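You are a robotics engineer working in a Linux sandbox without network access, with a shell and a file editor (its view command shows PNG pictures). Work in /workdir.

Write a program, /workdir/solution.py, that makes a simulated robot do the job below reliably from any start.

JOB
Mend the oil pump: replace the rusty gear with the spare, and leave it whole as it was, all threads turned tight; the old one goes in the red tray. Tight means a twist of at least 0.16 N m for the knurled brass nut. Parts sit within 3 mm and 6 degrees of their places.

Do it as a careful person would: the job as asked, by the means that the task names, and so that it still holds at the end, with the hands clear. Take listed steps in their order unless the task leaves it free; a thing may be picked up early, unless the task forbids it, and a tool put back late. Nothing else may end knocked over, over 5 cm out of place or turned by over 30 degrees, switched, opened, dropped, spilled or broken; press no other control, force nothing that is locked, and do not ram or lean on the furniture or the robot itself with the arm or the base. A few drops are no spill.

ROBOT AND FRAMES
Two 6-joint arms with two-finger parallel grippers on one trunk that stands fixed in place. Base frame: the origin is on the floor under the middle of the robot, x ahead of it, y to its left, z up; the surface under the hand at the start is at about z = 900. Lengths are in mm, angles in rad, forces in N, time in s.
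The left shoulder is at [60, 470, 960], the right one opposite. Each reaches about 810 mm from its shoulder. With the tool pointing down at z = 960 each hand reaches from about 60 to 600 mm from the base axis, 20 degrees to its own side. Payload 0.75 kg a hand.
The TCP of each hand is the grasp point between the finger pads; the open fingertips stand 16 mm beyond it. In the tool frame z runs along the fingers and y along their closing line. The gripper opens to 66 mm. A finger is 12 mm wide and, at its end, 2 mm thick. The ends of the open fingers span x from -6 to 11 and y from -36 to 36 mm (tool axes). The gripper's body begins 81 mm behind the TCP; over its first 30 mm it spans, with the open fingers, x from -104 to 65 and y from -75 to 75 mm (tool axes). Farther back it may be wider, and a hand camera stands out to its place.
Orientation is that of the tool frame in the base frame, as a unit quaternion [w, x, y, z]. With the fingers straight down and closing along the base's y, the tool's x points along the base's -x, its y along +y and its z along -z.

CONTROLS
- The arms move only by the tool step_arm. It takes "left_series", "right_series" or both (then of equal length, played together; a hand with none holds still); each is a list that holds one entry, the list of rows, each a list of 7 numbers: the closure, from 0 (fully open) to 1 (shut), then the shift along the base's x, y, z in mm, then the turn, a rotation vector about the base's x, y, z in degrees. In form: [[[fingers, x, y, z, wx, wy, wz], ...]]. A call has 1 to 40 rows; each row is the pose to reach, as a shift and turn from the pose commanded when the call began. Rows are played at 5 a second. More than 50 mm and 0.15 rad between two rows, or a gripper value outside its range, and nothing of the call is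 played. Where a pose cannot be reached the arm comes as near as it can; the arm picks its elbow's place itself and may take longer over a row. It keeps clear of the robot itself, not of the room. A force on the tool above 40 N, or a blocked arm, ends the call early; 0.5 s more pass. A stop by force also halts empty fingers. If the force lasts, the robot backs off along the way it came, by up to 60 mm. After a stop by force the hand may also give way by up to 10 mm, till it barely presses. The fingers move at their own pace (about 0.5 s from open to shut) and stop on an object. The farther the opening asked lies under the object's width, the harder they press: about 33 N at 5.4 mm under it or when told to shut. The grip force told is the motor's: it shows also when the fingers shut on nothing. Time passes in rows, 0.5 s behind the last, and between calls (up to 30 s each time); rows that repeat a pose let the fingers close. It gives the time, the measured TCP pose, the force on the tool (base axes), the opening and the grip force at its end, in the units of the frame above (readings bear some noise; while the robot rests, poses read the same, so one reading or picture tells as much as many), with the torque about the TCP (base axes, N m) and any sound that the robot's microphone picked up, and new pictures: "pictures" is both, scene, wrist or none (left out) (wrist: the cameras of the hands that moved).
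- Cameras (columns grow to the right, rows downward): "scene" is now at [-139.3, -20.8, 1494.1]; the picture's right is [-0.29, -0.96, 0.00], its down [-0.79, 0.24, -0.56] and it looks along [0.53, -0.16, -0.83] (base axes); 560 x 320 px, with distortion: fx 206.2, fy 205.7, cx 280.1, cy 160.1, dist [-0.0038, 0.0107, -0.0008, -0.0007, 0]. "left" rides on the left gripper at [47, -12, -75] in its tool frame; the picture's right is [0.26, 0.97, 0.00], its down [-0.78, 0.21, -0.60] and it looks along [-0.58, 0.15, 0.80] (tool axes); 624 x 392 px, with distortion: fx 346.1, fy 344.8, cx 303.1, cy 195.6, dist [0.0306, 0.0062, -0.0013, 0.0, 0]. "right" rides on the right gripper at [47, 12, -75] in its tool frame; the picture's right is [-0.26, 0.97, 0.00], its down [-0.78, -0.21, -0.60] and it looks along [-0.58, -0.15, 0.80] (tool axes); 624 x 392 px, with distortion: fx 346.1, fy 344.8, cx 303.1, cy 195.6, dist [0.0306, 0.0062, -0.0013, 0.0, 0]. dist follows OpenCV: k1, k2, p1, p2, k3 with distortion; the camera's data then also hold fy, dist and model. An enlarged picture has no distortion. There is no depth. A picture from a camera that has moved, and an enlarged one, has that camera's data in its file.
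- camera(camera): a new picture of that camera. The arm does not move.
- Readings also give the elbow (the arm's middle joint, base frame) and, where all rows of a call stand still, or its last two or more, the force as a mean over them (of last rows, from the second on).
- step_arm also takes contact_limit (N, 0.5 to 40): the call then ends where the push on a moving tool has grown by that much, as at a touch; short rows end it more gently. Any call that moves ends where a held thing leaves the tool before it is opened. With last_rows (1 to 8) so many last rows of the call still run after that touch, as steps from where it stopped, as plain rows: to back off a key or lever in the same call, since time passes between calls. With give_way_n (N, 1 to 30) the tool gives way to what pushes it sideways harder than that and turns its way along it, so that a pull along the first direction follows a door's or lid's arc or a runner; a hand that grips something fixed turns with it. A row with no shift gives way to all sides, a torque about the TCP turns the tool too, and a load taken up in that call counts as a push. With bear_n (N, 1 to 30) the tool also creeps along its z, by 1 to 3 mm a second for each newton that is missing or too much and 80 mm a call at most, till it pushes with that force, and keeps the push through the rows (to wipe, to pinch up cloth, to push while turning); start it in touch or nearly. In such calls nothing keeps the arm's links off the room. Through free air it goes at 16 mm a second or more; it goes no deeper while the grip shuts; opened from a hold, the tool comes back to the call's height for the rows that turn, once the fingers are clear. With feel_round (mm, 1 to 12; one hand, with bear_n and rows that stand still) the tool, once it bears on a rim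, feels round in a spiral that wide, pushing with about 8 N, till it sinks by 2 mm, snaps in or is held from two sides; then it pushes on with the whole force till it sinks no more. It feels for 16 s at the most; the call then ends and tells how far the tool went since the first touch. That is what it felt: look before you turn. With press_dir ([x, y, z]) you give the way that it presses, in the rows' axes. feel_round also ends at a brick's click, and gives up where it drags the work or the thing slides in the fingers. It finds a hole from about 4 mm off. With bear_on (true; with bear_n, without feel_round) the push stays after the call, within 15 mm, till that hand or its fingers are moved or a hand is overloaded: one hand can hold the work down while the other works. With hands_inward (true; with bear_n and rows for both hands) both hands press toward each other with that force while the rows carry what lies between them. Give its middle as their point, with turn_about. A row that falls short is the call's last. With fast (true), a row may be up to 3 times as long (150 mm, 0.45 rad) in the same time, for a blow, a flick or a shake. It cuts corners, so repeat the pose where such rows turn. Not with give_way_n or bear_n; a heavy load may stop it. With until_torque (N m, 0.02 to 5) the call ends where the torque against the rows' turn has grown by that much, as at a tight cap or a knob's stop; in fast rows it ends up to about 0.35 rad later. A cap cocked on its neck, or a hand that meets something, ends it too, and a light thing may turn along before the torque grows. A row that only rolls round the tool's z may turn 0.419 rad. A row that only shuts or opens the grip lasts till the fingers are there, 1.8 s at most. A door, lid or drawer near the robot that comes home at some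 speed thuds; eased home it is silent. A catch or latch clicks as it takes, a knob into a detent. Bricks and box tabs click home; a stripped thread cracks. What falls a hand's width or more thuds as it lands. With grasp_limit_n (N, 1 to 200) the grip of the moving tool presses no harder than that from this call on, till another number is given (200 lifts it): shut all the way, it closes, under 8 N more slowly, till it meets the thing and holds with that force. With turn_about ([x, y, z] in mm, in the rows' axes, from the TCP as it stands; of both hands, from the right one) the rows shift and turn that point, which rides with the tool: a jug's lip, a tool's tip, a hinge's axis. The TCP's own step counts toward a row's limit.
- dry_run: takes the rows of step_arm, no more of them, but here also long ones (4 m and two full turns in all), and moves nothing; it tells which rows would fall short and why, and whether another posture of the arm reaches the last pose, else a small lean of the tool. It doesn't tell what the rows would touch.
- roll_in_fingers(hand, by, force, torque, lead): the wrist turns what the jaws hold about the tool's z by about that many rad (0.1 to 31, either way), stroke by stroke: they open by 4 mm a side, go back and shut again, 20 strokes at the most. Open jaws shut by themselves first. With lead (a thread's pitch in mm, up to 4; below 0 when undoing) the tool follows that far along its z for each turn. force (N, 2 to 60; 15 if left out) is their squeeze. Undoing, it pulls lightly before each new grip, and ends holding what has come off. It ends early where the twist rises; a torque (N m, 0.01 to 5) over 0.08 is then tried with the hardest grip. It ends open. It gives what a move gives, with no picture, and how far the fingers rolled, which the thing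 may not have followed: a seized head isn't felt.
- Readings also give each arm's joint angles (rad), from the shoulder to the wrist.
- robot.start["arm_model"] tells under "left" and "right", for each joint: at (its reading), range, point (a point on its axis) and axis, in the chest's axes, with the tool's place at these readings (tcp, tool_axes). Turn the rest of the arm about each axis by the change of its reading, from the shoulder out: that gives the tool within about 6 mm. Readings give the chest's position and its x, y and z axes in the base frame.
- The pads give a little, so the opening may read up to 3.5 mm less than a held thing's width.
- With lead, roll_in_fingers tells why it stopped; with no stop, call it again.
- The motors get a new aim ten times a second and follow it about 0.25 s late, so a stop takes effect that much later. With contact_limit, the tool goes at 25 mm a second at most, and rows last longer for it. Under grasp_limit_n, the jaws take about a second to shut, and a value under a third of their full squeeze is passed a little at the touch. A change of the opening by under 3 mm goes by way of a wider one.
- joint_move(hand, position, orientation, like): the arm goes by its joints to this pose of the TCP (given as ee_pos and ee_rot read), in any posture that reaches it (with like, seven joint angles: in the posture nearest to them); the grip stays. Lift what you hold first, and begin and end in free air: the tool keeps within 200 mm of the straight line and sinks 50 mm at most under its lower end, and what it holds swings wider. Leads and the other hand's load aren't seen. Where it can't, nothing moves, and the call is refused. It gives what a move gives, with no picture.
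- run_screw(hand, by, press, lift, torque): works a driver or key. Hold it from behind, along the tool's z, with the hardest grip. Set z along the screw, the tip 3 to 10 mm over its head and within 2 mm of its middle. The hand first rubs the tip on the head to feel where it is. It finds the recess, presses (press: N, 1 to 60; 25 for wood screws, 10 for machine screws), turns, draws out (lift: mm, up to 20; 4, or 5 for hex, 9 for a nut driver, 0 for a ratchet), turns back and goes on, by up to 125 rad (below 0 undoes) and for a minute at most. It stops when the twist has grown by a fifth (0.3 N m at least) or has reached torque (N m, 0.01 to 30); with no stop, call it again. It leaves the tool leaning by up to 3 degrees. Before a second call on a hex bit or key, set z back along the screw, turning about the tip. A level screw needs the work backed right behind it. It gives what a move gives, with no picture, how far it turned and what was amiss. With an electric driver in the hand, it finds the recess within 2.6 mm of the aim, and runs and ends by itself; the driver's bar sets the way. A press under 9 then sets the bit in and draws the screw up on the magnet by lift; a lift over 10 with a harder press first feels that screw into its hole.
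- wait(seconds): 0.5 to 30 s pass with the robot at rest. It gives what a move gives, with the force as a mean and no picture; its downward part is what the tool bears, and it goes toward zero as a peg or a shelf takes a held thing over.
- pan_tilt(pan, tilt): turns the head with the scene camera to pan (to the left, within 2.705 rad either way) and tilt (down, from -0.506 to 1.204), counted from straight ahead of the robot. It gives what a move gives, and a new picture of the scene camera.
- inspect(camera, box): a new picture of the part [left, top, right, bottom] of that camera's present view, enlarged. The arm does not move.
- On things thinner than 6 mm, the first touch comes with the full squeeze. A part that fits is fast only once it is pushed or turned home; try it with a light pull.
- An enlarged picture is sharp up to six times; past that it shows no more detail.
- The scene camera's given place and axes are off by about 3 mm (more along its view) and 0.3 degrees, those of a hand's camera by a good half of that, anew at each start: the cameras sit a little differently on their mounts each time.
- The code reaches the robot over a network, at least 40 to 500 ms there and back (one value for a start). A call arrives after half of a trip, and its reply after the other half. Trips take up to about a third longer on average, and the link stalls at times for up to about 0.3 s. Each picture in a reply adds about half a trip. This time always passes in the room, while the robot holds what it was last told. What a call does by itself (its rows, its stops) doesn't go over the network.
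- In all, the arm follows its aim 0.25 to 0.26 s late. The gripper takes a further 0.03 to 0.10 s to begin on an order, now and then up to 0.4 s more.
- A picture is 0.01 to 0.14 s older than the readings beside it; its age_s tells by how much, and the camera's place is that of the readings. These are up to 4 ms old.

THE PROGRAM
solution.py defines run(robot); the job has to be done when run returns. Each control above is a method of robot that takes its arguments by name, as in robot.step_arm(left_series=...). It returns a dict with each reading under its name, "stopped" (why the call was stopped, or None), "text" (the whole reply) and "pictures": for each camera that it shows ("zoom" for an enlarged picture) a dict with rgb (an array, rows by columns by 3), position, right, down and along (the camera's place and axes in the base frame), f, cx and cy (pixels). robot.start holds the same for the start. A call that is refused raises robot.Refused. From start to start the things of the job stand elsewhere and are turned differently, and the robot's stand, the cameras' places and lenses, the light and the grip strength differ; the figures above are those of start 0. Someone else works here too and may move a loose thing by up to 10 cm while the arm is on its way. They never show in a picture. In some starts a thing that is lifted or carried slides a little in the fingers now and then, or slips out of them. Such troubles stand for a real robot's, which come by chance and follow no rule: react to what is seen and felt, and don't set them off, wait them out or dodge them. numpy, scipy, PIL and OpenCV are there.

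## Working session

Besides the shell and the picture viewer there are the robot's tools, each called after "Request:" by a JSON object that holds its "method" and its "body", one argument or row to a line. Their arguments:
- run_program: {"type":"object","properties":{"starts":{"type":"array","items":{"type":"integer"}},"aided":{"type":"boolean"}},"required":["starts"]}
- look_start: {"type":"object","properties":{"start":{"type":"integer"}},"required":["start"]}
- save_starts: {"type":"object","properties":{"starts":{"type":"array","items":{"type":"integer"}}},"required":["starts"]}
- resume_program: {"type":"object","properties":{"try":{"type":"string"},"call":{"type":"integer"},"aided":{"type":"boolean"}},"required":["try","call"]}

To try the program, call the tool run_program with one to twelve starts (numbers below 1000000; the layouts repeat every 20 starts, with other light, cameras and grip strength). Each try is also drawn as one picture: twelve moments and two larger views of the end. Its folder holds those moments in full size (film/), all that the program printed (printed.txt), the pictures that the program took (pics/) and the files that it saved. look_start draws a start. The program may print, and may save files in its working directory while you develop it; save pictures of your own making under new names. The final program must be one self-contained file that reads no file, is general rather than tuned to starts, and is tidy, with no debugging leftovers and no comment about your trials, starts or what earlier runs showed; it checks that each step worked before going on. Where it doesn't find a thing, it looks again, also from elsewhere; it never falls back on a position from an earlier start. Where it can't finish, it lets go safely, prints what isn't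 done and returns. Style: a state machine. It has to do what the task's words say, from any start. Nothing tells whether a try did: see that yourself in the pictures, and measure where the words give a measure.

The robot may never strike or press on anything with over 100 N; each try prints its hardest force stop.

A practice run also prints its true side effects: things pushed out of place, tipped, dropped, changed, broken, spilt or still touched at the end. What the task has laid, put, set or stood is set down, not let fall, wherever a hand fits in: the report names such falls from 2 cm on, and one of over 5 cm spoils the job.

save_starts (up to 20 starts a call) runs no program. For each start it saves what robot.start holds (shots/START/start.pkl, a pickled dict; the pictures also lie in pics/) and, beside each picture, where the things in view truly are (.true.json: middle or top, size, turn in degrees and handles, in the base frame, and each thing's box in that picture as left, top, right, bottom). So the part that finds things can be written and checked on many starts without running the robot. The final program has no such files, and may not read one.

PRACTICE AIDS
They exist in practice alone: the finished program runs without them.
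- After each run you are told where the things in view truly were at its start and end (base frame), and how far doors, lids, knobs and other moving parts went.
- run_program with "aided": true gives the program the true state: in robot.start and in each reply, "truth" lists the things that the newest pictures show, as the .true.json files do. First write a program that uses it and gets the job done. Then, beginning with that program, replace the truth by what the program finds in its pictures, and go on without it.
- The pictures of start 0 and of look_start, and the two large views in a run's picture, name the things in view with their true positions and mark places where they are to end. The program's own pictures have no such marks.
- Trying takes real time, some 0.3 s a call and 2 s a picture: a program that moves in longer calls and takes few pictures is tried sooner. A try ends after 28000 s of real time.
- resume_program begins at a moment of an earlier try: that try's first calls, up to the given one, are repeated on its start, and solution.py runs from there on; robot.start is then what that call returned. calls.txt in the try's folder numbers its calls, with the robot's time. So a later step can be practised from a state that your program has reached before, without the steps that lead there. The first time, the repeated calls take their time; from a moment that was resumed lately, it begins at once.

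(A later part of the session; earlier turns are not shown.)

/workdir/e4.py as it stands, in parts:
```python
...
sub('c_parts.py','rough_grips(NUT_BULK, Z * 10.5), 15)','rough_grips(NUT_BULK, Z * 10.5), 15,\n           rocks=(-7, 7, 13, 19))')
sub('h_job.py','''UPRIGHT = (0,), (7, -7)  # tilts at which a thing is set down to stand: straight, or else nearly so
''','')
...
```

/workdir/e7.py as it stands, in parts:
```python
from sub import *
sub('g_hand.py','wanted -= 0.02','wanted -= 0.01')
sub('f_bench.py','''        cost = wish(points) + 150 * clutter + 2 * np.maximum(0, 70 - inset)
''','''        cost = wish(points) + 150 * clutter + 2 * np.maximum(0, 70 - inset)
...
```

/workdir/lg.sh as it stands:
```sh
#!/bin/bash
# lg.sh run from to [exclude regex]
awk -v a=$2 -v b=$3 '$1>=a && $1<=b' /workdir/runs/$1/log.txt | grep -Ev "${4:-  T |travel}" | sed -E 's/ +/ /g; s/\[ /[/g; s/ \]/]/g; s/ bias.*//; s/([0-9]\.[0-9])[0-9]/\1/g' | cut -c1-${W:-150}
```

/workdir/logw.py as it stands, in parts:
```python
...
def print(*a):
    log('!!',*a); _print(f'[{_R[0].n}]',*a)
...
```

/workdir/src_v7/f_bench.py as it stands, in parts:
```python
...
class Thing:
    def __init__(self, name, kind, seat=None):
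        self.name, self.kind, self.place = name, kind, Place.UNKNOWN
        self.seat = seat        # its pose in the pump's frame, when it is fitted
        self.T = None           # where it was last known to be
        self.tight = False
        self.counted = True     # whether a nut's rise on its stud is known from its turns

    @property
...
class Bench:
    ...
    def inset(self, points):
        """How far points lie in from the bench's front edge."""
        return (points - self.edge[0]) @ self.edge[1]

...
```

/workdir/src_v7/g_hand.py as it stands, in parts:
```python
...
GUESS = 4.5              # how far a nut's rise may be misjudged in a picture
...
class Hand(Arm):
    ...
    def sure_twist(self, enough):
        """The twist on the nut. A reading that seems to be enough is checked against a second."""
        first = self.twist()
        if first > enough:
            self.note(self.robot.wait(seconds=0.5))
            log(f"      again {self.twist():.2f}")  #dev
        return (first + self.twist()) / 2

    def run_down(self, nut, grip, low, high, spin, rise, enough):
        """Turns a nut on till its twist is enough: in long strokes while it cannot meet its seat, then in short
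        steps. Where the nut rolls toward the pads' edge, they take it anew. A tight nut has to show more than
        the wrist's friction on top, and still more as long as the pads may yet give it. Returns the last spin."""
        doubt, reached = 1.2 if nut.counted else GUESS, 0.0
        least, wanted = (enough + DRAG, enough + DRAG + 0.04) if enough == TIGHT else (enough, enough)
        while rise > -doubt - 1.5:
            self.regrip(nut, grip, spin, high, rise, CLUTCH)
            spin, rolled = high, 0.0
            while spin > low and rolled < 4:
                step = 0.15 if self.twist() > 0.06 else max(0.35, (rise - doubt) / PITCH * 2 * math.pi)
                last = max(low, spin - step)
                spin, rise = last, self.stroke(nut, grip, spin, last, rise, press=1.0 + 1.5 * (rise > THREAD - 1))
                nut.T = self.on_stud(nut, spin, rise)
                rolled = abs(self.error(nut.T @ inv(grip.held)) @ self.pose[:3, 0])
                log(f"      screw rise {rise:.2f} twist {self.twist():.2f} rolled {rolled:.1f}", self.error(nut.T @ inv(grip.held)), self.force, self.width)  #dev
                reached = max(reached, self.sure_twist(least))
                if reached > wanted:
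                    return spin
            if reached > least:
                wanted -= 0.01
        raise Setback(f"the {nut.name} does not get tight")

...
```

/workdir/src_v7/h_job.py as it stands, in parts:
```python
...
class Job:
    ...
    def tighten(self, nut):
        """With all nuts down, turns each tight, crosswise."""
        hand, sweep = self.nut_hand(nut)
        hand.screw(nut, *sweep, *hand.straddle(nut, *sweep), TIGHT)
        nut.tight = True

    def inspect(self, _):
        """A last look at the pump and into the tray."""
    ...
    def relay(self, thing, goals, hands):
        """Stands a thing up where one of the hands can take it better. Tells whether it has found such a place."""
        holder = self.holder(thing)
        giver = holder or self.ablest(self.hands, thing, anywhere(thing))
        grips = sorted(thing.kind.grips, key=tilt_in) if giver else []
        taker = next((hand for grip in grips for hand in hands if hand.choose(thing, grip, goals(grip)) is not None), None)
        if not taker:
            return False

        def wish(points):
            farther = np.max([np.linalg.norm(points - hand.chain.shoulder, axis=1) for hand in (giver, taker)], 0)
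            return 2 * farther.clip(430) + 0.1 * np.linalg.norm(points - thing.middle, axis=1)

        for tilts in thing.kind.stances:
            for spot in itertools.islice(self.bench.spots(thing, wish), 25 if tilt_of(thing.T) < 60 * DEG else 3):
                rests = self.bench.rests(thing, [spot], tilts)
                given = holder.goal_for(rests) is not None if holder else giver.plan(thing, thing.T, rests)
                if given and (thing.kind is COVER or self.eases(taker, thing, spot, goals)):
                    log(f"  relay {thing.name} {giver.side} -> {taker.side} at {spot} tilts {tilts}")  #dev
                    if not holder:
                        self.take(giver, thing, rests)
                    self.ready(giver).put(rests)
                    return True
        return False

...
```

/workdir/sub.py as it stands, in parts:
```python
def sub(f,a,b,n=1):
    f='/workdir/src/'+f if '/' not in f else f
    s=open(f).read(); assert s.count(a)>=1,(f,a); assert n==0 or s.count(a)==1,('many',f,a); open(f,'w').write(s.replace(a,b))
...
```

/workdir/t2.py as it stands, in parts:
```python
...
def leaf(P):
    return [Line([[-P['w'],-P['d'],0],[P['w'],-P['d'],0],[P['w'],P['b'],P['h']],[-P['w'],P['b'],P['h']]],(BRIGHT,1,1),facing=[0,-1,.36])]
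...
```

```bash
cd /workdir && cat t27.py && python t27.py 2>&1 | tail -30; grep -n "slipped" runs/022_start70/log.txt runs/020_start56/log.txt
```

```text
import pickle,numpy as np,glob
np.set_printoptions(precision=0,suppress=True,linewidth=200)
for d in sorted(glob.glob('runs/01[6-9]_*')+glob.glob('runs/02*_*')):
    try: L=pickle.load(open(d+'/log.pkl','rb'))
    except: continue
    log=open(d+'/log.txt').read().splitlines()
    for l in log:
        if 'slipped out' in l:
            n=int(l.split()[0]); 
            prev=[x for x in log if '!!' in x and n-3<=int(x.split()[0])<=n]
            if any('test release' in x for x in prev): continue
            m=next((k for k in range(n,n-4,-1) if L[k][2].get('stopped')),n)
            name,k,r=L[m]; s='left' if 'left_series' in k else 'right'; rows=k.get(s+'_series',[[]])[0]
            st=r['stopped'] or ''
            nxt=[x for x in log if 'identify' in x and n<int(x.split()[0])<n+25 and len(x.split('['))>2]
            print(d[5:],m,l.split('the ')[1].split(' slipped')[0],s,st[11:17],'of',len(rows),'from',np.array(L[m-1][2].get(s+'_ee_pos',[0])),'at',np.array(r[s+'_ee_pos']),'w',r[s+'_gripper_width'],'thud'*r['text'].count('thud'),nxt[0].split(':')[1][:45] if nxt else '')
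018_start24 407 cover right row 8  of 10 from [0] at [ 372. -124. 1022.] w 0.0  
019_start38 62 nut 1 right  of 4 from [402. -47. 999.] at [ 402.  -46. 1017.] w 0.0  
020_start44 414 cover right row 8  of 23 from [ 383. -389.  970.] at [ 384. -363. 1035.] w 0.0   235 0.84 [ 377.57 -379.59  907.96] 1
020_start46 593 rusty gear right row 9  of 9 from [502.  -4. 982.] at [ 347.  106. 1009.] w 0.1   68 0.46 [443.1   79.18 920.28] 90
020_start46 766 cover right row 11 of 11 from [0] at [ 371. -302.  973.] w 0.0   227 0.86 [ 367.18 -304.59  908.53] 0
020_start46 1069 nut 1 left row 5  of 5 from [390. 229. 936.] at [389. 228. 949.] w 0.2   26 0.59 [396.72 227.52 911.87] 88
020_start56 367 rusty gear right row 13 of 13 from [ 414. -116.  998.] at [ 386.   36. 1002.] w 0.2 thudthud  31 0.17 [ 315.14 -590.    923.34] 40
020_start56 502 spare right row 8  of 8 from [0] at [390.  32. 982.] w 0.0   111 0.79 [385.33  35.93 923.39] 0
020_start56 564 cover right row 15 of 22 from [ 433. -351.  970.] at [ 427. -207. 1032.] w 0.0 thud  198 0.85 [ 421.81 -268.99  927.46] 0
021_start58 485 rusty gear right  of 8 from [0] at [ 449. -110. 1004.] w 0.0  
021_start58 529 rusty gear left row 8  of 8 from [0] at [330.   8. 983.] w 0.0   108 0.66 [323.96   0.76 923.93] 0
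021_start65 636 cover right row 9  of 17 from [ 324. -295.  970.] at [ 329. -262. 1037.] w 0.0   255 0.84 [ 318.37 -293.73  907.5 ] 0
022_start70 310 rusty gear right row 11 of 14 from [ 373. -165.  995.] at [ 312.  -60. 1052.] w 0.1 thud  28 0.15 [349.79 385.38 918.88] 93
022_start75 456 spare left row 8  of 8 from [0] at [480.  28. 979.] w 0.0   98 0.79 [483.98  28.04 924.12] 0
022_start87 926 nut 4 right row 3  of 10 from [0] at [ 467.  -37. 1014.] w 0.0  
runs/022_start70/log.txt:229: 311  563.6 !! the rusty gear slipped out of the fingers
runs/020_start56/log.txt:288: 368  705.8 !! the rusty gear slipped out of the fingers
runs/020_start56/log.txt:451: 503 1064.8 !! the spare slipped out of the fingers
runs/020_start56/log.txt:527: 565 1174.7 !! the cover slipped out of the fingers
runs/020_start56/log.txt:545: 582 1203.5 !! the cover slipped out of the fingers
```

```bash
cd /workdir && cat mock.py | head -120
```

```text
import sys,time,inspect
from dev import *
import builtins
TR=pickle.load(open('truth.pkl','rb')); LEAF=pickle.load(open('leaf.pkl','rb')); UNITS=np.r_[1,1,1,[1/DEG]*3]
import dev
V='-v' in sys.argv
def _log(*a):
    if V or (a and isinstance(a[0],str) and a[0].startswith('  ') and a[0][2]!=' '): builtins.print(*a)
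dev.log=_log; dev.UNITS=UNITS; dev.log_state=lambda j,s,t: builtins.print('==',s.name,t.name if t else '',round(time.process_time())) if V else None
class Fake:
    Refused=KeyError
    def __init__(s,n): s.start=pickle.load(open(f'shots/{n}/start.pkl','rb')); s.n=n; s.rows=0; s.worst=(99,)
def commands(self,poses):
    for T in poses:
        q=self.chain.inverse(T,self.goal); F=self.chain.forward(q)[0]
        if np.abs(q-self.goal).max()>0.6 or np.abs(difference(F,T)[:3]).max()>1 or np.any(q<self.chain.range[:,0]) or np.any(q>self.chain.range[:,1]): builtins.print('   BAD',self.side,inspect.stack()[2].function,T[:3,3],q,self.goal,self.stretch(T))
        self.goal=q; self.robot.rows+=1
        if inspect.stack()[2].function=='travel' and self.bench.pump.T is not None:
            c=self.clearance(gripper_bulk(T,self.width),self.bench.solids())
            if c<self.robot.worst[0]: self.robot.worst=(round(c,1),self.side,T[:3,3].round())
    return []
def play(self,c,**k):
    self.q=self.goal; self.read=self.command=self.chain.forward(self.q)[0]; self.robot.rows+=3.5
    if self.opening>0: self.width=self.opening
def pinch(self,thing,grip,squeeze=0): self.width=grip.least+4; self.opening=0; self.robot.rows+=8
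def probe(self,mm,firmly=7):
    f=inspect.stack()[1].function; self.move(shifted(self.target,Z*(-12 if f=='put' else mm+12 if f=='insert' else -7))); self.robot.rows+=30; return True
def anchor(self,view,but=None): self.acquainted=True; return True
Hand.commands=commands; Hand.play=play; Hand.pinch=pinch; Hand.probe=probe; Hand.anchor=anchor; Hand.look=lambda s:None
Hand.settle=lambda s,T,*a,**k:s.move(T); Hand.gauge=lambda s,t:s.bench.found(t,t.T); Hand.sight=lambda s,t,mm:None; Hand.watch=lambda s,fresh=0:s.feel()
Hand.get_in_step=lambda s:None; dev.show=lambda *a:None; Hand.calibrate=lambda s,v:None; Hand.comes_along=lambda s:inspect.stack()[1].function=='unscrew'; Hand.twist=lambda s:0.; Hand.sure_twist=lambda s,e:1.*(inspect.stack()[1].frame.f_locals['rise']<0)
def dp(s): s.overlook(apply(s.bench.pump.T,Z*FACE),75); return .1
Hand.driver_phase=dp
def scan(b,th):
    t=TR[b.robot.n]; n={'pump':'oil pump body','block':'spare part block'}.get(th.name,th.name)
    if n=='leaflet': b.found(th,LEAF[b.robot.n][0]); return True
    if n not in t: return False
    T=truth_pose(t[n],900)
    if t[n].get('tilt'): T=th.kind.resting(T[:3,3],turn(level(t[n]['yaw']*DEG)*40*DEG))
    b.found(th,T); return True
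def chart(b):
    f=f'runs/011_start{b.robot.n}/pics/003_scene.png'
    if os.path.exists(f): b.scene=View(loadpic(f)); return chart0(b)
    b.ground=Map(View(loadpic('runs/011_start0/pics/003_scene.png')),BENCH); b.ground.tints*=0; x=b.pump.T[0,3]
    b.edge=LEAF[b.robot.n][1]
chart0=Bench.chart; Bench.scan=scan; Bench.chart=chart; Bench.face=lambda *a:None
for n in [int(a) for a in sys.argv[1:] if a!='-v'] if __name__=='__main__' else []:
    print('######',n); r=Fake(n); t0=time.process_time(); Job(r).run(); print('   sim',round(r.rows/5),'cpu',round(time.process_time()-t0),'worst',r.worst)
```

```bash
cd /workdir && python - <<'E'
import pickle,collections
TR=pickle.load(open('truth.pkl','rb'))
c=collections.Counter()
for n,t in TR.items():
    for k,v in t.items(): c[k]+=1
print(c)
for n in (10,16): 
    for k,v in TR[n].items(): print(n,k,v)
E
./lg.sh 022_start70 290 315 'xxx' | tail -30; grep -n "def headroom" -A6 src/*.py; grep -n "def gap" -A16 src/*.py
```

```text
Counter({'oil pump body': 20, 'splined driving gear': 20, 'spare': 20, 'pump cover': 20, 'knurled brass nut': 20, 'red tray': 20, 'pliers handle': 20, 'spare part block': 18, 'circlip pliers': 16, 'leaflet': 10, 'neutral switch': 8, 'inspection cover': 8, 'washer': 7, 'breather': 6, 'steel tongs': 6, 'gauge lifter': 4, 'soak pan': 4, 'gauge needle': 3, 'dial gauge': 3, 'cap nut': 1})
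10 oil pump body {'name': 'oil pump body', 'centre': [369.0, -147.0, 932.0], 'size': [190.0, 140.0, 64.0], 'yaw': -72.0, 'tilt': 0, 'foot_top_z': [900.0, 964.0], 'box': [228, 108, 304, 165]}
10 splined driving gear {'name': 'splined driving gear', 'centre': [363.0, -130.0, 952.0], 'size': [41.0, 41.0, 71.0], 'yaw': -72.0, 'tilt': 0, 'foot_top_z': [917.0, 988.0], 'box': [258, 116, 263, 125]}
10 spare {'name': 'spare', 'centre': [382.0, 165.0, 924.0], 'size': [41.0, 41.0, 48.0], 'yaw': 140.0, 'tilt': 0, 'foot_top_z': [900.0, 948.0], 'box': [152, 146, 169, 161]}
10 pump cover {'name': 'pump cover', 'centre': [369.0, -147.0, 957.0], 'size': [130.0, 98.0, 23.0], 'yaw': -72.0, 'tilt': 0, 'foot_top_z': [946.0, 969.0], 'box': [240, 108, 291, 144]}
10 knurled brass nut {'name': 'knurled brass nut', 'centre': [318.0, -109.0, 962.0], 'size': [22.0, 21.0, 19.0], 'yaw': -72.0, 'tilt': 0, 'foot_top_z': [953.0, 972.0], 'box': [253, 132, 262, 141]}
10 red tray {'name': 'red tray', 'top': [510.0, 93.0, 904.0], 'size': [126.0, 96.0], 'yaw': -70.0, 'centre': [510.0, 93.0, 904.0]}
10 gauge needle {'name': 'gauge needle', 'centre': [602.0, 517.0, 1063.0], 'moves': 'turns', 'axis': [1.0, 0.0, 0.0], 'pivot': [602.0, 510.0, 1070.0], 'now': -0.0, 'shut_open': [0.0, 270.0]}
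10 inspection cover {'name': 'inspection cover', 'centre': [350.0, 410.0, 904.0], 'size': [90.0, 120.0, 8.0], 'yaw': -90.0, 'tilt': 0, 'foot_top_z': [900.0, 908.0], 'box': [43, 168, 89, 214]}
10 gauge lifter {'name': 'gauge lifter', 'centre': [630.0, 491.0, 1011.0], 'handles': [[630.0, 465.0, 990.0]], 'moves': 'slides', 'axis': [0.0, 0.0, 1.0], 'now': -0.0, 'shut_open': [0.0, 20.0], 'box': [10, 93, 45, 118]}
10 soak pan {'name': 'soak pan', 'centre': [565.0, 335.0, 925.0], 'size': [170.0, 166.0, 50.0], 'yaw': -90.0, 'tilt': 0, 'foot_top_z': [900.0, 950.0], 'box': [63, 97, 130, 146]}
10 pliers handle {'name': 'pliers handle', 'centre': [491.0, -113.0, 906.0], 'moves': 'turns', 'axis': [0.0, 0.0, -1.0], 'pivot': [503.0, -171.0, 905.0], 'now': -0.0, 'shut_open': [0.0, 14.0], 'box': [225, 100, 276, 117]}
10 dial gauge {'name': 'dial gauge', 'centre': [645.0, 510.0, 1005.0], 'size': [120.0, 170.0, 210.0], 'yaw': -90.0, 'tilt': 0, 'foot_top_z': [900.0, 1110.0], 'box': [-12, 48, 70, 147]}
10 spare part block {'name': 'spare part block', 'centre': [308.0, 53.0, 909.0], 'size': [100.0, 100.0, 18.0], 'yaw': -99.0, 'tilt': 0, 'foot_top_z': [900.0, 918.0], 'box': [185, 149, 224, 185]}
16 oil pump body {'name': 'oil pump body', 'centre': [416.0, -92.0, 932.0], 'size': [190.0, 140.0, 64.0], 'yaw': -88.0, 'tilt': 0, 'foot_top_z': [900.0, 964.0], 'box': [255, 155, 314, 191]}
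16 splined driving gear {'name': 'splined driving gear', 'centre': [415.0, -74.0, 952.0], 'size': [41.0, 41.0, 71.0], 'yaw': -88.0, 'tilt': 0, 'foot_top_z': [917.0, 988.0], 'box': [276, 155, 280, 163]}
16 spare {'name': 'spare', 'centre': [487.0, 72.0, 924.0], 'size': [41.0, 41.0, 48.0], 'yaw': 82.0, 'tilt': 0, 'foot_top_z': [900.0, 948.0], 'box': [231, 154, 242, 166]}
16 pump cover {'name': 'pump cover', 'centre': [416.0, -92.0, 957.0], 'size': [130.0, 98.0, 23.0], 'yaw': -88.0, 'tilt': 0, 'foot_top_z': [946.0, 969.0], 'box': [263, 152, 304, 177]}
16 knurled brass nut {'name': 'knurled brass nut', 'centre': [378.0, -42.0, 962.0], 'size': [22.0, 21.0, 19.0], 'yaw': -88.0, 'tilt': 0, 'foot_top_z': [953.0, 972.0], 'box': [266, 167, 273, 175]}
16 red tray {'name': 'red tray', 'top': [593.0, 251.0, 904.0], 'size': [126.0, 96.0], 'yaw': -95.0, 'centre': [593.0, 251.0, 904.0]}
16 spare part block {'name': 'spare part block', 'centre': [413.0, 224.0, 909.0], 'size': [100.0, 100.0, 18.0], 'yaw': -80.0, 'tilt': 0, 'foot_top_z': [900.0, 918.0], 'box': [176, 166, 208, 197]}
16 pliers handle {'name': 'pliers handle', 'centre': [591.0, 38.0, 906.0], 'moves': 'turns', 'axis': [0.0, 0.0, -1.0], 'pivot': [603.0, -21.0, 905.0], 'now': -0.0, 'shut_open': [0.0, 14.0], 'box': [233, 138, 272, 147]}
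16 circlip pliers {'name': 'circlip pliers', 'centre': [621.0, 19.0, 905.0], 'size': [180.0, 54.0, 14.0], 'yaw': -90.0, 'tilt': 0, 'foot_top_z': [898.0, 912.0], 'box': [239, 136, 270, 143]}
 290 528.9 probe 933.3 gone 2.5 lag 0.0 push 1.4 [1.5 -0.4]
 291 529.9 probe 930.5 gone 2.8 lag -0.4 push 1.2 [1.9 -0.4]
 292 530.8 probe 928.1 gone 2.4 lag -0.3 push 2.1 [1.7 -0.3]
 293 531.8 probe 926.1 gone 2.0 lag 0.1 push 4.2 [1.9 -0.4]
 294 532.7 probe 925.1 gone 1.0 lag 1.5 push 13.0 [1.2 -0.5]
 298 536.4 sight cover 172 0.7 [-0.1 0.1 -1.0 0.6 0.1 -0.2]
 298 536.4 s4 took [0.7 -0.5 1.1 -0.0 -0.1 0.0] thing [0.7 -0.5 0.5 0.2 0.1 -0.3]
 298 536.4 == SCRAP_GEAR rusty gear cpu 25
 298 536.4 relay rusty gear right -> left at [290. -30. 900.] tilts (0,)
 299 539.0 right travel to [375. -164. 1011.] room 20 of 1
 301 542.2 anchor 249 0.5 s1 saw [-0.1 0.3 0.1 -0.1 0.1 -0.1] took [-0.2 0.0 0.0 -0.0 0.0 -0.0]
 301 542.2 gauge rusty gear 143 0.7 [-0.3 -0.6 1.4 0.3 -0.1 14.0]
 301 542.2 right picks rusty gear lean 0 roll 0.5 effort 1
 303 545.8 anchor 202 0.5 s1 saw [-0.3 0.0 -0.1 -0.0 -0.1 -0.0] took [-0.1 0.0 -0.0 -0.0 -0.0 -0.0]
 303 545.8 gauge rusty gear 143 0.6 [-0.1 -0.5 0.9 0.2 0.0 13.9]
 304 550.2 settle [1.1 -1.0 -1.6] [0.0 0.0 -0.1]
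 305 553.0 settle [0.5 -1.5 -1.4] [-0.2 0.1 -0.0]
 306 555.6 settle [0.5 -0.3 0.2] [-0.0 -0.0 -0.0]
 308 556.8 watch rusty gear 102 0.5 slid 100 0.5 [0.1 0.1 -0.2 0.2 -0.3 0.1]
 309 559.8 right travel to [291. -28. 989.] room 21 of 5
 310 562.8 >> heard: thud stopped in row 11 (right hand): the held thing left the tool; the commanded pose is now the measured one
 310 562.8 !! SCRAP_GEAR: the right arm stopped: stopped in row 11 (right hand): the held thing left the tool; the commanded pose is now the measured 
 311 563.6 !! the rusty gear slipped out of the fingers
 313 565.7 == FIND rusty gear cpu 30
 314 566.6 right travel to [260. -470. 1140.] room 20 of 1
src/b_vision.py:141:def headroom(solids):
src/b_vision.py-142-    return min(solid.corners[:, 2].min() for solid in solids) - BENCH
src/b_vision.py-143-
src/b_vision.py-144-
src/b_vision.py-145-class Edges:
src/b_vision.py-146-    """Points on the edges of a part that a view should show, in the part's own frame.
src/b_vision.py-147-    Others are solids, in the outer frame, that may stand in the way."""
src/b_vision.py:88:    def gap(self, other):
src/b_vision.py-89-        """The distance to another solid; beyond 20 mm it may be told too small."""
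src/b_vision.py-90-        coarse = math.dist(self.middle, other.middle) - self.radius - other.radius
src/b_vision.py-91-        if coarse > 20:
src/b_vision.py-92-            return coarse
src/b_vision.py-93-        mine = np.arange(len(self.corners) + len(other.corners)) < len(self.corners)
src/b_vision.py-94-        corners = np.r_[self.corners - self.middle, self.middle - other.corners]
src/b_vision.py-95-        return nnls(np.c_[corners, 1e4 * mine, 1e4 * ~mine].T, [0, 0, 0, 1e4, 1e4], maxiter=500)[1]
src/b_vision.py-96-
src/b_vision.py-97-    def outline(self, eye):
src/b_vision.py-98-        front = self.planes[:, :3] @ eye + self.planes[:, 3] > 0
src/b_vision.py-99-        return self.ends[front[self.faces[:, 0]] != front[self.faces[:, 1]]]
src/b_vision.py-100-
src/b_vision.py-101-    def entry(self, eye, rays, margin=0.0):
src/b_vision.py-102-        """The part of each ray's length at which it enters the solid; infinite where it does not."""
src/b_vision.py-103-        start = self.planes[:, :3] @ eye + self.planes[:, 3] + margin
src/b_vision.py-104-        rate = rays @ self.planes[:, :3].T
```

View /workdir/runs/022_start70/film.png

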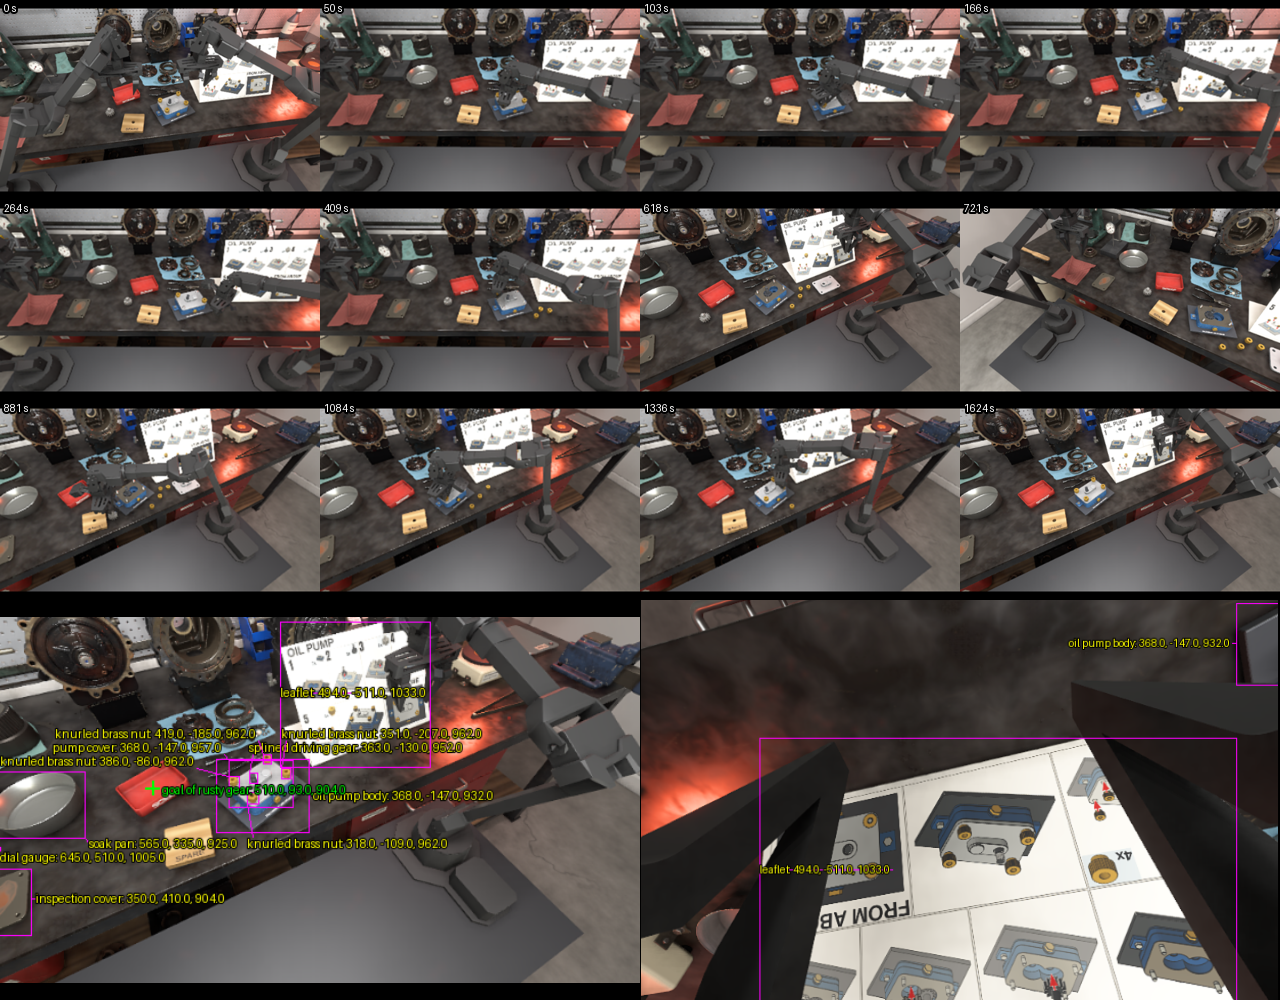

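```bash
cd /workdir && grep -h "relay" runs/02[12]*/log.txt | sed -E 's/^ *[0-9]+ +[0-9.]+ +//' | sort | uniq -c | sort -k3 | head -70; grep -n "^REACH\|^SLACK\|^WRIST" src/*.py; python - <<'E'
import pickle
LEAF=pickle.load(open('/workdir/leaf.pkl','rb'));TR=pickle.load(open('/workdir/truth.pkl','rb'))
for n in range(20): print(n,LEAF[n][1][0].round(),TR[n]['oil pump body']['centre'][:2],TR[n]['red tray']['top'][:2],TR[n].get('spare part block',{}).get('centre'),TR[n]['spare']['centre'])
E
```

```text
      2 relay nut 1 right -> left at [250.  60. 900.] tilts (0,)
      1 relay nut 1 right -> left at [350. 100. 900.] tilts (0,)
      1 relay nut 4 right -> left at [250.  60. 900.] tilts (0,)
      1 relay nut 4 right -> left at [330. 100. 900.] tilts (0,)
      1 relay nut 4 right -> left at [350. 100. 900.] tilts (0,)
      1 relay rusty gear right -> left at [270.  10. 900.] tilts (0,)
      1 relay rusty gear right -> left at [280.   0. 900.] tilts (0,)
      1 relay rusty gear right -> left at [280. -40. 900.] tilts (0,)
      1 relay rusty gear right -> left at [290. -30. 900.] tilts (0,)
      2 relay rusty gear right -> left at [320.   0. 900.] tilts (0,)
      4 relay rusty gear right -> left at [330.   0. 900.] tilts (0,)
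      3 relay rusty gear right -> left at [340.  10. 900.] tilts (0,)
      2 relay rusty gear right -> left at [350.   0. 900.] tilts (0,)
      1 relay rusty gear right -> left at [351.6  115.71 918.  ] tilts (0,)
      1 relay rusty gear right -> left at [360. -10. 900.] tilts (0,)
      2 relay rusty gear right -> left at [370.  10. 900.] tilts (0,)
      1 relay rusty gear right -> left at [390.  40. 900.] tilts (0,)
      1 relay rusty gear right -> left at [423.39  57.6  918.  ] tilts (0,)
      1 relay rusty gear right -> left at [432.32  56.82 918.  ] tilts (0,)
      1 relay rusty gear right -> left at [441.67  18.39 918.  ] tilts (0,)
      1 relay spare left -> right at [280. -40. 900.] tilts (0,)
      1 relay spare left -> right at [290. -30. 900.] tilts (0,)
      2 relay spare left -> right at [320.   0. 900.] tilts (0,)
      2 relay spare left -> right at [330.   0. 900.] tilts (0,)
      2 relay spare left -> right at [340.  10. 900.] tilts (0,)
      2 relay spare left -> right at [350.   0. 900.] tilts (0,)
      1 relay spare left -> right at [351.6  115.71 918.  ] tilts (0,)
      1 relay spare left -> right at [360. -10. 900.] tilts (0,)
      2 relay spare left -> right at [370.  10. 900.] tilts (0,)
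      1 relay spare left -> right at [390.  40. 900.] tilts (0,)
      1 relay spare left -> right at [500. -20. 900.] tilts (0,)
src/d_kin.py:6:WRIST = 200.0                    # from the wrist's centre to the TCP
src/d_kin.py:7:REACH = 593.0                    # the farthest that the wrist is taken from the shoulder
src/d_kin.py:8:SLACK = 6.0                      # and how much farther, where a thing turns out to need it
0 [ 269. -100.  900.] [429.0, -100.0] [579.0, 141.0] [367.0, 99.0, 909.0] [369.0, 211.0, 924.0]
1 [ 316. -118.  900.] [463.0, -118.0] [618.0, 168.0] [422.0, 93.0, 909.0] [434.0, 172.0, 922.0]
2 [ 271. -118.  900.] [421.0, -118.0] [580.0, 150.0] [353.0, 107.0, 909.0] [361.0, 205.0, 924.0]
3 [ 222. -137.  900.] [362.0, -137.0] [510.0, 83.0] [335.0, 50.0, 909.0] [396.0, 144.0, 924.0]
4 [ 270. -130.  900.] [370.0, -130.0] [548.0, 217.0] [372.0, 232.0, 909.0] [332.0, 94.0, 924.0]
5 [224. -28. 900.] [334.0, -28.0] [507.0, 184.0] [332.0, 187.0, 909.0] [471.0, 51.0, 924.0]
6 [269. -52. 900.] [389.0, -52.0] [546.0, 160.0] [361.0, 139.0, 909.0] [405.0, 281.0, 924.0]
7 [ 326. -110.  900.] [453.0, -101.0] [636.0, 142.0] [449.0, 82.0, 909.0] [472.0, 195.0, 924.0]
8 [ 226. -126.  900.] [338.0, -126.0] [508.0, 109.0] None [464.0, -27.0, 924.0]
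9 [ 325. -123.  900.] [455.0, -123.0] [601.0, 124.0] [453.0, 46.0, 909.0] [357.0, 44.0, 924.0]
10 [ 224. -147.  900.] [369.0, -147.0] [510.0, 93.0] [308.0, 53.0, 909.0] [382.0, 165.0, 924.0]
11 [278. -92. 900.] [443.0, -92.0] [586.0, 160.0] [414.0, 129.0, 909.0] [290.0, -131.0, 924.0]
12 [ 271. -130.  900.] [376.0, -130.0] [552.0, 113.0] [373.0, 129.0, 909.0] [511.0, -37.0, 924.0]
13 [268. -34. 900.] [366.0, -34.0] [589.0, 249.0] [421.0, 203.0, 909.0] [493.0, -27.0, 924.0]
14 [ 221. -158.  900.] [351.0, -158.0] [517.0, 83.0] None [260.0, 63.0, 924.0]
15 [ 272. -124.  900.] [414.0, -124.0] [577.0, 155.0] [354.0, 103.0, 909.0] [482.0, 27.0, 924.0]
16 [318. -92. 900.] [416.0, -92.0] [593.0, 251.0] [413.0, 224.0, 909.0] [487.0, 72.0, 924.0]
17 [ 262. -128.  900.] [420.0, -128.0] [589.0, 163.0] [410.0, 66.0, 909.0] [341.0, 199.0, 924.0]
18 [271. -97. 900.] [446.0, -97.0] [572.0, 161.0] [357.0, 93.0, 909.0] [435.0, 209.0, 924.0]
19 [ 325. -127.  900.] [445.0, -127.0] [625.0, 149.0] [438.0, 84.0, 909.0] [368.0, 40.0, 922.0]
```

```bash
cd /workdir && for r in runs/022_start7[0-5]; do echo $r; grep -E "==|picks|relay|park|travel" $r/log.txt | awk '/picks/{p=1} p&&/travel/{print; p=0} /picks|relay/{print}' | grep -v "picks nut" | sed -E 's/ +/ /g' | grep -A1 -E "picks (rusty|spare|cover)|relay" | grep -v "^--" | cut -c1-110; done | head -120
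```

```text
runs/022_start70
 277 507.9 right picks cover lean 0 roll 1.07 effort 11
 283 518.6 right travel to [ 310. -432. 981.] room 21 of 5
 298 536.4 relay rusty gear right -> left at [290. -30. 900.] tilts (0,)
 301 542.2 right picks rusty gear lean 0 roll 0.59 effort 1
 309 559.8 right travel to [291. -28. 989.] room 21 of 5
 395 826.1 relay spare left -> right at [290. -30. 900.] tilts (0,)
 399 835.1 left picks spare lean 0 roll 0.08 effort 5
 405 844.8 left travel to [288. -31. 991.] room 21 of 1
 426 878.4 right picks spare lean 0 roll -0.05 effort 1
 434 894.1 right travel to [ 374. -163. 997.] room 21 of 5
 463 937.7 right picks cover lean 0 roll 1.42 effort 12
 471 953.8 right travel to [ 366. -143. 1026.] room 21 of 5
runs/022_start71
 454 769.5 right picks cover lean 6 roll 0.96 effort 26
 461 782.9 right travel to [ 385. -350. 982.] room 21 of 5
 476 802.4 relay rusty gear right -> left at [330. 0. 900.] tilts (0,)
 479 808.4 right picks rusty gear lean 0 roll 0.46 effort 4
 486 822.2 right travel to [331. 2. 990.] room 20 of 5
 507 851.9 left picks rusty gear lean 16 roll 0.05 effort 39
 513 862.0 left travel to [ 546. 192. 1030.] room 20 of 1
 539 896.8 right picks spare lean 0 roll -0.02 effort 2
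 546 909.2 right travel to [ 451. -108. 996.] room 20 of 5
 580 962.5 right picks cover lean 6 roll -0.37 effort 21
 588 978.2 right travel to [ 447. -86. 1027.] room 20 of 5
runs/022_start72
 265 533.2 right picks cover lean 0 roll 0.86 effort 9
 272 547.1 right travel to [ 390. -414. 979.] room 20 of 5
 287 566.2 relay rusty gear right -> left at [350. 0. 900.] tilts (0,)
 290 572.2 right picks rusty gear lean 0 roll 0.38 effort 4
 297 587.2 right travel to [351. 2. 989.] room 20 of 5
 318 618.8 left picks rusty gear lean 16 roll -0.04 effort 39
 324 629.6 left travel to [ 512. 153. 1030.] room 20 of 1
 350 666.6 right picks spare lean 24 roll 0.09 effort 55
 358 681.2 right travel to [ 383. -145. 1000.] room 20 of 5
 385 721.4 right picks cover lean 0 roll 1.41 effort 11
 392 735.0 right travel to [ 380. -119. 1027.] room 20 of 5
runs/022_start73
 532 1032.1 right picks cover lean 6 roll 0.65 effort 21
 539 1046.1 right travel to [ 363. -304. 981.] room 20 of 5
 562 1086.1 left picks rusty gear lean 24 roll -0.52 effort 53
 570 1103.2 left travel to [ 541. 274. 1030.] room 20 of 5
 596 1142.8 right picks spare lean 24 roll -0.27 effort 57
 602 1153.5 right travel to [369. -52. 998.] room 21 of 5
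 631 1203.7 right picks cover lean 6 roll -1.57 effort 25
 639 1220.0 right travel to [ 370. -27. 1026.] room 20 of 5
 681 1287.1 relay nut 1 right -> left at [350. 100. 900.] tilts (0,)
 692 1307.9 right travel to [346. 99. 946.] room 16 of 4
 954 1804.0 relay nut 4 right -> left at [350. 100. 900.] tilts (0,)
 965 1827.9 right travel to [342. 98. 944.] room 20 of 5
 971 1847.7 relay nut 4 right -> left at [330. 100. 900.] tilts (0,)
1000 1901.6 left travel to [405. 21. 999.] room 16 of 3
runs/022_start74
 270 489.8 right picks cover lean 0 roll 0.52 effort 5
 277 501.8 right travel to [ 376. -407. 981.] room 20 of 5
 293 518.7 relay rusty gear right -> left at [280. 0. 900.] tilts (0,)
 296 523.5 right picks rusty gear lean 0 roll 0.02 effort 1
 303 536.9 right travel to [281. 2. 990.] room 20 of 5
 324 565.1 left picks rusty gear lean 16 roll 0.09 effort 38
 330 574.3 left travel to [ 473. 117. 1030.] room 20 of 1
 356 607.1 right picks spare lean 8 roll 0.25 effort 24
 363 618.8 right travel to [ 346. -178. 996.] room 20 of 5
 387 650.7 right picks cover lean 0 roll 0.32 effort 4
 395 665.4 right travel to [ 350. -155. 1027.] room 20 of 5
runs/022_start75
 360 646.4 right picks cover lean 0 roll 0.91 effort 9
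 367 658.7 right travel to [ 376. -410. 980.] room 20 of 5
 383 678.6 relay rusty gear right -> left at [350. 0. 900.] tilts (0,)
 386 684.2 right picks rusty gear lean 0 roll 0.43 effort 5
 396 704.3 right travel to [352. -0. 989.] room 20 of 5
 416 733.4 left picks rusty gear lean 16 roll 0.03 effort 39
 423 745.8 left travel to [ 533. 188. 1030.] room 21 of 1
 445 773.5 relay spare left -> right at [350. 0. 900.] tilts (0,)
 449 783.1 left picks spare lean 24 roll -0.14 effort 54
 461 799.9 left travel to [ 260. 470. 1140.] room 43 of 1
 466 809.7 relay spare left -> right at [350. 0. 900.] tilts (0,)
 470 819.7 left picks spare lean 24 roll -0.14 effort 54
 480 838.1 left travel to [349. 2. 993.] room 21 of 1
 502 866.3 right picks spare lean 0 roll 0.02 effort 5
 515 885.5 right travel to [ 422. -137. 998.] room 21 of 5
 549 943.8 right picks cover lean 0 roll -0.20 effort 6
 557 959.1 right travel to [ 418. -116. 1026.] room 21 of 5
```

```bash
cd /workdir && cat sub.py && python mock.py 3 4 8 10 12 14 2>&1 | grep -E "####|relay|picks (rusty|spare)|BAD|sim|Not done|:" > /tmp/before.txt; cat /tmp/before.txt
```

```text
def sub(f,a,b,n=1):
    f='/workdir/src/'+f if '/' not in f else f
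    s=open(f).read(); assert s.count(a)>=1,(f,a); assert n==0 or s.count(a)==1,('many',f,a); open(f,'w').write(s.replace(a,b))
def between(f,a,b,new):
    f='/workdir/src/'+f if '/' not in f else f
    s=open(f).read(); i=s.index(a); j=s.index(b,i+1) if b else len(s); open(f,'w').write(s[:i]+new+s[j:])
###### 3
  relay rusty gear right -> left at [290. -40. 900.] tilts (0,)
  right picks rusty gear lean 0 roll -0.16 effort 1
  left picks rusty gear lean 16 roll 0.10 effort 36
  relay spare left -> right at [260. -20. 900.] tilts (0,)
  left picks spare lean 0 roll -0.14 effort 2
  right picks spare lean 0 roll 0.16 effort 1
   sim 1080 cpu 22 worst (5.8, 'right', array([ 440., -230.,  943.]))
###### 4
  relay rusty gear right -> left at [340.   0. 900.] tilts (0,)
  right picks rusty gear lean 0 roll 0.26 effort 5
  left picks rusty gear lean 0 roll -0.01 effort 7
  right picks spare lean 24 roll 0.21 effort 57
   sim 1046 cpu 19 worst (15.5, 'right', array([ 348., -106., 1018.]))
###### 8
  relay rusty gear right -> left at [270.  10. 900.] tilts (0,)
  right picks rusty gear lean 0 roll -0.03 effort 1
  left picks rusty gear lean 8 roll 0.10 effort 20
  right picks spare lean 16 roll 0.11 effort 39
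   sim 1045 cpu 23 worst (12.2, 'right', array([ 360., -300.,  943.]))
###### 10
  relay rusty gear right -> left at [300. -30. 900.] tilts (0,)
  right picks rusty gear lean 0 roll 0.59 effort 0
  left picks rusty gear lean 8 roll 0.08 effort 22
  relay spare left -> right at [290. -30. 900.] tilts (0,)
  left picks spare lean 0 roll 0.06 effort 6
  right picks spare lean 0 roll 0.22 effort 2
   sim 1079 cpu 27 worst (14.7, 'right', array([ 330., -330.,  943.]))
###### 12
  relay rusty gear right -> left at [340.   0. 900.] tilts (0,)
  right picks rusty gear lean 0 roll 0.38 effort 5
  left picks rusty gear lean 16 roll -0.01 effort 38
  right picks spare lean 24 roll 0.08 effort 55
   sim 1044 cpu 25 worst (15.8, 'right', array([ 420., -290.,  943.]))
###### 14
  relay rusty gear right -> left at [280.   0. 900.] tilts (0,)
  right picks rusty gear lean 0 roll 0.02 effort 1
  left picks rusty gear lean 16 roll 0.09 effort 37
  right picks spare lean 8 roll 0.26 effort 23
   sim 1045 cpu 26 worst (15.1, 'right', array([ 374., -164., 1006.]))
```

```bash
cd /workdir && cat src/a_geom.py | head -60; cat build.py; cat runs/022_start70/printed.txt | tail -20; head -5 runs/022_start70/calls.txt; ls runs/022_start70 | grep -v "^v_" | head -20
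```

```text
import copy
import itertools
import math
from collections import Counter, namedtuple
from enum import Enum, auto

import cv2
import numpy as np
from scipy.optimize import nnls
from scipy.spatial import ConvexHull
from scipy.spatial.transform import Rotation

X, Y, Z = np.eye(3)
DEG = math.pi / 180
BENCH = 900.0            # the bench top; the hand cameras tie each arm's readings to it


class Setback(Exception):
    """A step did not work out. The job goes on from what is found afterwards."""


# ---------------------------------------------------------------- poses

def unit(v):
    return np.asarray(v, float) / (np.linalg.norm(v) + 1e-12)


def turn(vector):
    return cv2.Rodrigues(np.asarray(vector, float))[0]


def turn_vector(R):
    return Rotation.from_matrix(R).as_rotvec()


def turn_onto(a, b):
    """The shortest rotation that takes direction a to direction b."""
    c = np.cross(a, b)
    return turn(unit(c) * math.atan2(np.linalg.norm(c), np.dot(a, b)))


def angle_between(a, b):
    return math.atan2(np.linalg.norm(np.cross(a, b)), np.dot(a, b))


def wrap(a, period=2 * math.pi):
    return (a + period / 2) % period - period / 2


def heading(v):
    return np.arctan2(v[..., 1], v[..., 0])


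def level(a):
    return np.array([math.cos(a), math.sin(a), 0.0])


def pose(p=(0, 0, 0), R=None):
    T = np.eye(4)
    T[:3, 3] = p
import sys,glob
# build.py [experiment file]: without one, the final program
parts=[open(f).read() for f in sorted(glob.glob('/workdir/src/[a-z]_*.py'))]
src=''.join(parts)
if len(sys.argv)==1: src=''.join(l for l in src.splitlines(True) if '#dev' not in l)
if len(sys.argv)>1:
    src+='\n'+open('/workdir/logw.py').read()+'\nnp.set_printoptions(precision=2,suppress=True,linewidth=200)\n'+open(sys.argv[1]).read()+'''
def run(robot):
    robot=Logged(robot)
    try: main(robot)
    finally: robot.save()
'''
open('/workdir/solution.py','w').write(src); compile(src,'s','exec')
[310] SCRAP_GEAR: the right arm stopped: stopped in row 11 (right hand): the held thing left the tool; the commanded pose is now the measured one
[311] the rusty gear slipped out of the fingers
[352] FIND: the rusty gear is nowhere to be seen
[391] FIND: the rusty gear is nowhere to be seen
[875] INSPECT: the rusty gear is not in the tray
[880] Not done: SCRAP_GEAR rusty gear
1 1.2 s joint_move
2 4.2 s step_arm
3 5.1 s joint_move
4 9.0 s step_arm
5 10.4 s pan_tilt
calls.txt
ck_0.b64
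ck_154.b64
ck_17.b64
ck_216.b64
ck_274.b64
ck_298.b64
ck_313.b64
ck_354.b64
ck_393.b64
ck_460.b64
ck_503.b64
ck_574.b64
ck_655.b64
ck_731.b64
ck_78.b64
ck_808.b64
ck_824.b64
ck_839.b64
ck_854.b64
```

```bash
cd /workdir && python - <<'E'
from sub import *
sub('h_job.py','''            return 2 * farther.clip(430) + 0.1 * np.linalg.norm(points - thing.middle, axis=1)''',
'''            return 2 * farther.clip(560) - self.bench.inset(points).clip(0, 120) + 0.1 * np.linalg.norm(points - thing.middle, axis=1)''')
sub('h_job.py','''        """Stands a thing up where one of the hands can take it better. Tells whether it has found such a place."""''',
'''        """Stands a thing up where one of the hands can take it better, as far in from the bench's edge as both
        reach with ease. Tells whether it has found such a place."""''')
sub('f_bench.py','''        self.tight = False
''','''        self.tight = False
        self.twist = 0.0        # what a nut took when it was last turned on
''')
sub('g_hand.py','''        doubt, reached = 1.2 if nut.counted else GUESS, 0.0''','''        doubt, nut.twist = 1.2 if nut.counted else GUESS, 0.0''')
sub('g_hand.py','''                reached = max(reached, self.sure_twist(least))
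                if reached > wanted:
                    return spin
            if reached > least:''','''                nut.twist = max(nut.twist, self.sure_twist(least))
                if nut.twist > wanted:
                    return spin
            if nut.twist > least:''')
sub('h_job.py','''        nut.tight = True
''','''        nut.tight = True
        print(f"The {nut.name} is tight at {nut.twist:.2f} N m.")
''')
E
python mock.py 3 4 8 10 12 14 2>&1 | grep -E "####|relay|picks (rusty|spare)|BAD|sim|Not done|:" > /tmp/after.txt; cat /tmp/after.txt
```

```text
###### 3
  relay rusty gear right -> left at [290. -40. 900.] tilts (0,)
  right picks rusty gear lean 0 roll -0.16 effort 1
  left picks rusty gear lean 16 roll 0.10 effort 36
  relay spare left -> right at [290. -40. 900.] tilts (0,)
  left picks spare lean 8 roll -0.14 effort 20
  right picks spare lean 0 roll -0.03 effort 0
   sim 1080 cpu 38 worst (5.8, 'right', array([ 440., -230.,  943.]))
###### 4
  relay rusty gear right -> left at [360.   0. 900.] tilts (0,)
  right picks rusty gear lean 8 roll 0.26 effort 20
  left picks rusty gear lean 8 roll -0.04 effort 19
  right picks spare lean 24 roll 0.21 effort 57
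   sim 1046 cpu 26 worst (15.5, 'right', array([ 348., -106., 1018.]))
###### 8
  relay rusty gear right -> left at [370.   0. 900.] tilts (0,)
  right picks rusty gear lean 8 roll -0.03 effort 20
  left picks rusty gear lean 8 roll -0.06 effort 22
  right picks spare lean 16 roll 0.11 effort 39
   sim 1044 cpu 22 worst (12.2, 'right', array([ 360., -300.,  943.]))
###### 10
  relay rusty gear right -> left at [390.   0. 900.] tilts (0,)
  right picks rusty gear lean 8 roll 0.60 effort 22
  left picks rusty gear lean 8 roll -0.09 effort 26
  relay spare left -> right at [390.   0. 900.] tilts (0,)
  left picks spare lean 8 roll 0.06 effort 22
  right picks spare lean 8 roll 0.09 effort 23
   sim 1077 cpu 26 worst (14.7, 'right', array([ 330., -330.,  943.]))
###### 12
  relay rusty gear right -> left at [360.   0. 900.] tilts (0,)
  right picks rusty gear lean 8 roll 0.38 effort 19
  left picks rusty gear lean 16 roll -0.05 effort 38
  right picks spare lean 24 roll 0.08 effort 55
   sim 1044 cpu 20 worst (15.8, 'right', array([ 420., -290.,  943.]))
###### 14
  relay rusty gear right -> left at [340. -20. 900.] tilts (0,)
  right picks rusty gear lean 0 roll 0.02 effort 1
  left picks rusty gear lean 16 roll 0.00 effort 37
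  right picks spare lean 8 roll 0.26 effort 23
   sim 1045 cpu 22 worst (15.1, 'right', array([ 374., -164., 1006.]))
```

```bash
cd /workdir && python build.py && grep -nE "log\(|show\(|#dev|UNITS|log_state|surprise|open\(|pickle" solution.py; python -m pyflakes solution.py 2>&1 | head; wc -l solution.py; sed -n 60,132p src/a_geom.py; cat src/d_kin.py
```

```text
440:        self.tints = np.dstack([(rgb[..., 0] - rgb[..., 1]) / total, (rgb[..., 1] - rgb[..., 2]) / total, np.log(total) / 5])
788:        surprise = miss @ np.linalg.solve(H @ self.doubt @ H.T + noise, miss)
789:        if surprise > gate:
791:        self.doubt = self.doubt + WANDER * np.clip(surprise / 8 - 2, 0, 50)
python3.13: No module named pyflakes
2054 solution.py
    T[:3, 3] = p
    if R is not None:
        T[:3, :3] = R
    return T


def inv(T):
    return pose(-T[:3, :3].T @ T[:3, 3], T[:3, :3].T)


def apply(T, points):
    return np.asarray(points, float) @ T[:3, :3].T + T[:3, 3]


def shifted(T, d):
    return pose(T[:3, 3] + d, T[:3, :3])


def moved(T, d):
    """T shifted by d[:3] and turned about its own origin by d[3:], both in the outer axes."""
    return pose(T[:3, 3] + d[:3], turn(d[3:]) @ T[:3, :3])


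def difference(A, B):
    """The step d for which moved(B, d) is A."""
    return np.r_[A[:3, 3] - B[:3, 3], turn_vector(A[:3, :3] @ B[:3, :3].T)]


def carry(offset):
    """Takes a small step of a pose to the step of a point that rides with it at that offset."""
    C = np.eye(6)
    C[:3, 3:] = np.cross(np.eye(3), offset).T
    return C


def variances(mm, degrees):
    """The covariance of a pose that is known to about so many mm and degrees (one value, or one an axis)."""
    return np.diag(np.r_[np.ones(3) * mm, np.radians(np.ones(3) * degrees)] ** 2)


def turned_about(T, point, R):
    return pose(point + R @ (T[:3, 3] - point), R @ T[:3, :3])


def spun(T, angle):
    """T turned about its own z."""
    return T @ pose(R=turn(Z * angle))


def upright(T, z):
    return pose([*T[:2, 3], z], turn_onto(T[:3, 2], Z) @ T[:3, :3])


def tilt_of(T):
    return angle_between(T[:3, 2], Z)


def flat(v):
    return float(np.linalg.norm(np.asarray(v)[:2]))


def attitude(bearing, lean=0.0):
    """Fingers down with the hand's camera looking toward the bearing; a lean tips the fingers that way too."""
    return turn(Z * bearing) @ turn(-Y * lean) @ np.diag([-1.0, 1, -1])


def slant_of(T):
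    """The turn that takes fingers that point straight down to those of the tool at T."""
    return turn_onto(-Z, T[:3, 2])


def backed(T, mm):
    return T @ pose(-Z * mm)


# ---------------------------------------------------------------- the arms

JOINTS = [0, 1, 3, 4, 5, 6]      # the third reading is no joint
WRIST = 200.0                    # from the wrist's centre to the TCP
REACH = 593.0                    # the farthest that the wrist is taken from the shoulder
SLACK = 6.0                      # and how much farther, where a thing turns out to need it


def from_quaternion(q):
    return Rotation.from_quat([q[1], q[2], q[3], q[0]]).as_matrix()


def to_quaternion(R):
    x, y, z, w = Rotation.from_matrix(R).as_quat()
    return [float(w), float(x), float(y), float(z)]


class Chain:
    """Forward and inverse kinematics of one arm, from the model that the robot gives."""

    def __init__(self, start, hand):
        model, chest = start["arm_model"][hand], np.array(start["chest position"], float)
        self.at = np.array(model["at"])[JOINTS]
        self.points = np.array(model["point"])[JOINTS] + chest
        self.axes = np.array([unit(axis) for axis in np.array(model["axis"])[JOINTS]])
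        self.range = np.array(model["range"])[JOINTS]
        self.tool = pose(model["tcp"] + chest, Rotation.from_matrix(np.array(model["tool_axes"]).T).as_matrix())
        self.shoulder = self.points[1]

    def forward(self, q):
        """The tool's pose, its Jacobian, and a point on each joint's axis."""
        T, axes, points = np.eye(4), np.zeros((6, 3)), np.zeros((6, 3))
        for i in range(6):
            axes[i], points[i] = T[:3, :3] @ self.axes[i], T[:3, :3] @ self.points[i] + T[:3, 3]
            R = turn(self.axes[i] * (q[i] - self.at[i]))
            T = T @ pose(self.points[i] - R @ self.points[i], R)
        T = T @ self.tool
        return T, np.vstack([np.cross(axes, T[:3, 3] - points).T, axes.T]), points

    def inverse(self, T, q):
        q = np.array(q, float)
        for _ in range(40):
            here, J, _ = self.forward(q)
            step = np.linalg.lstsq(J, difference(T, here), rcond=None)[0]
            q += step * min(1, 0.3 / (np.abs(step).max() + 1e-12))
            q[2] = max(q[2], 0.03)
            if np.abs(step).max() < 1e-5:
                break
        return q
```

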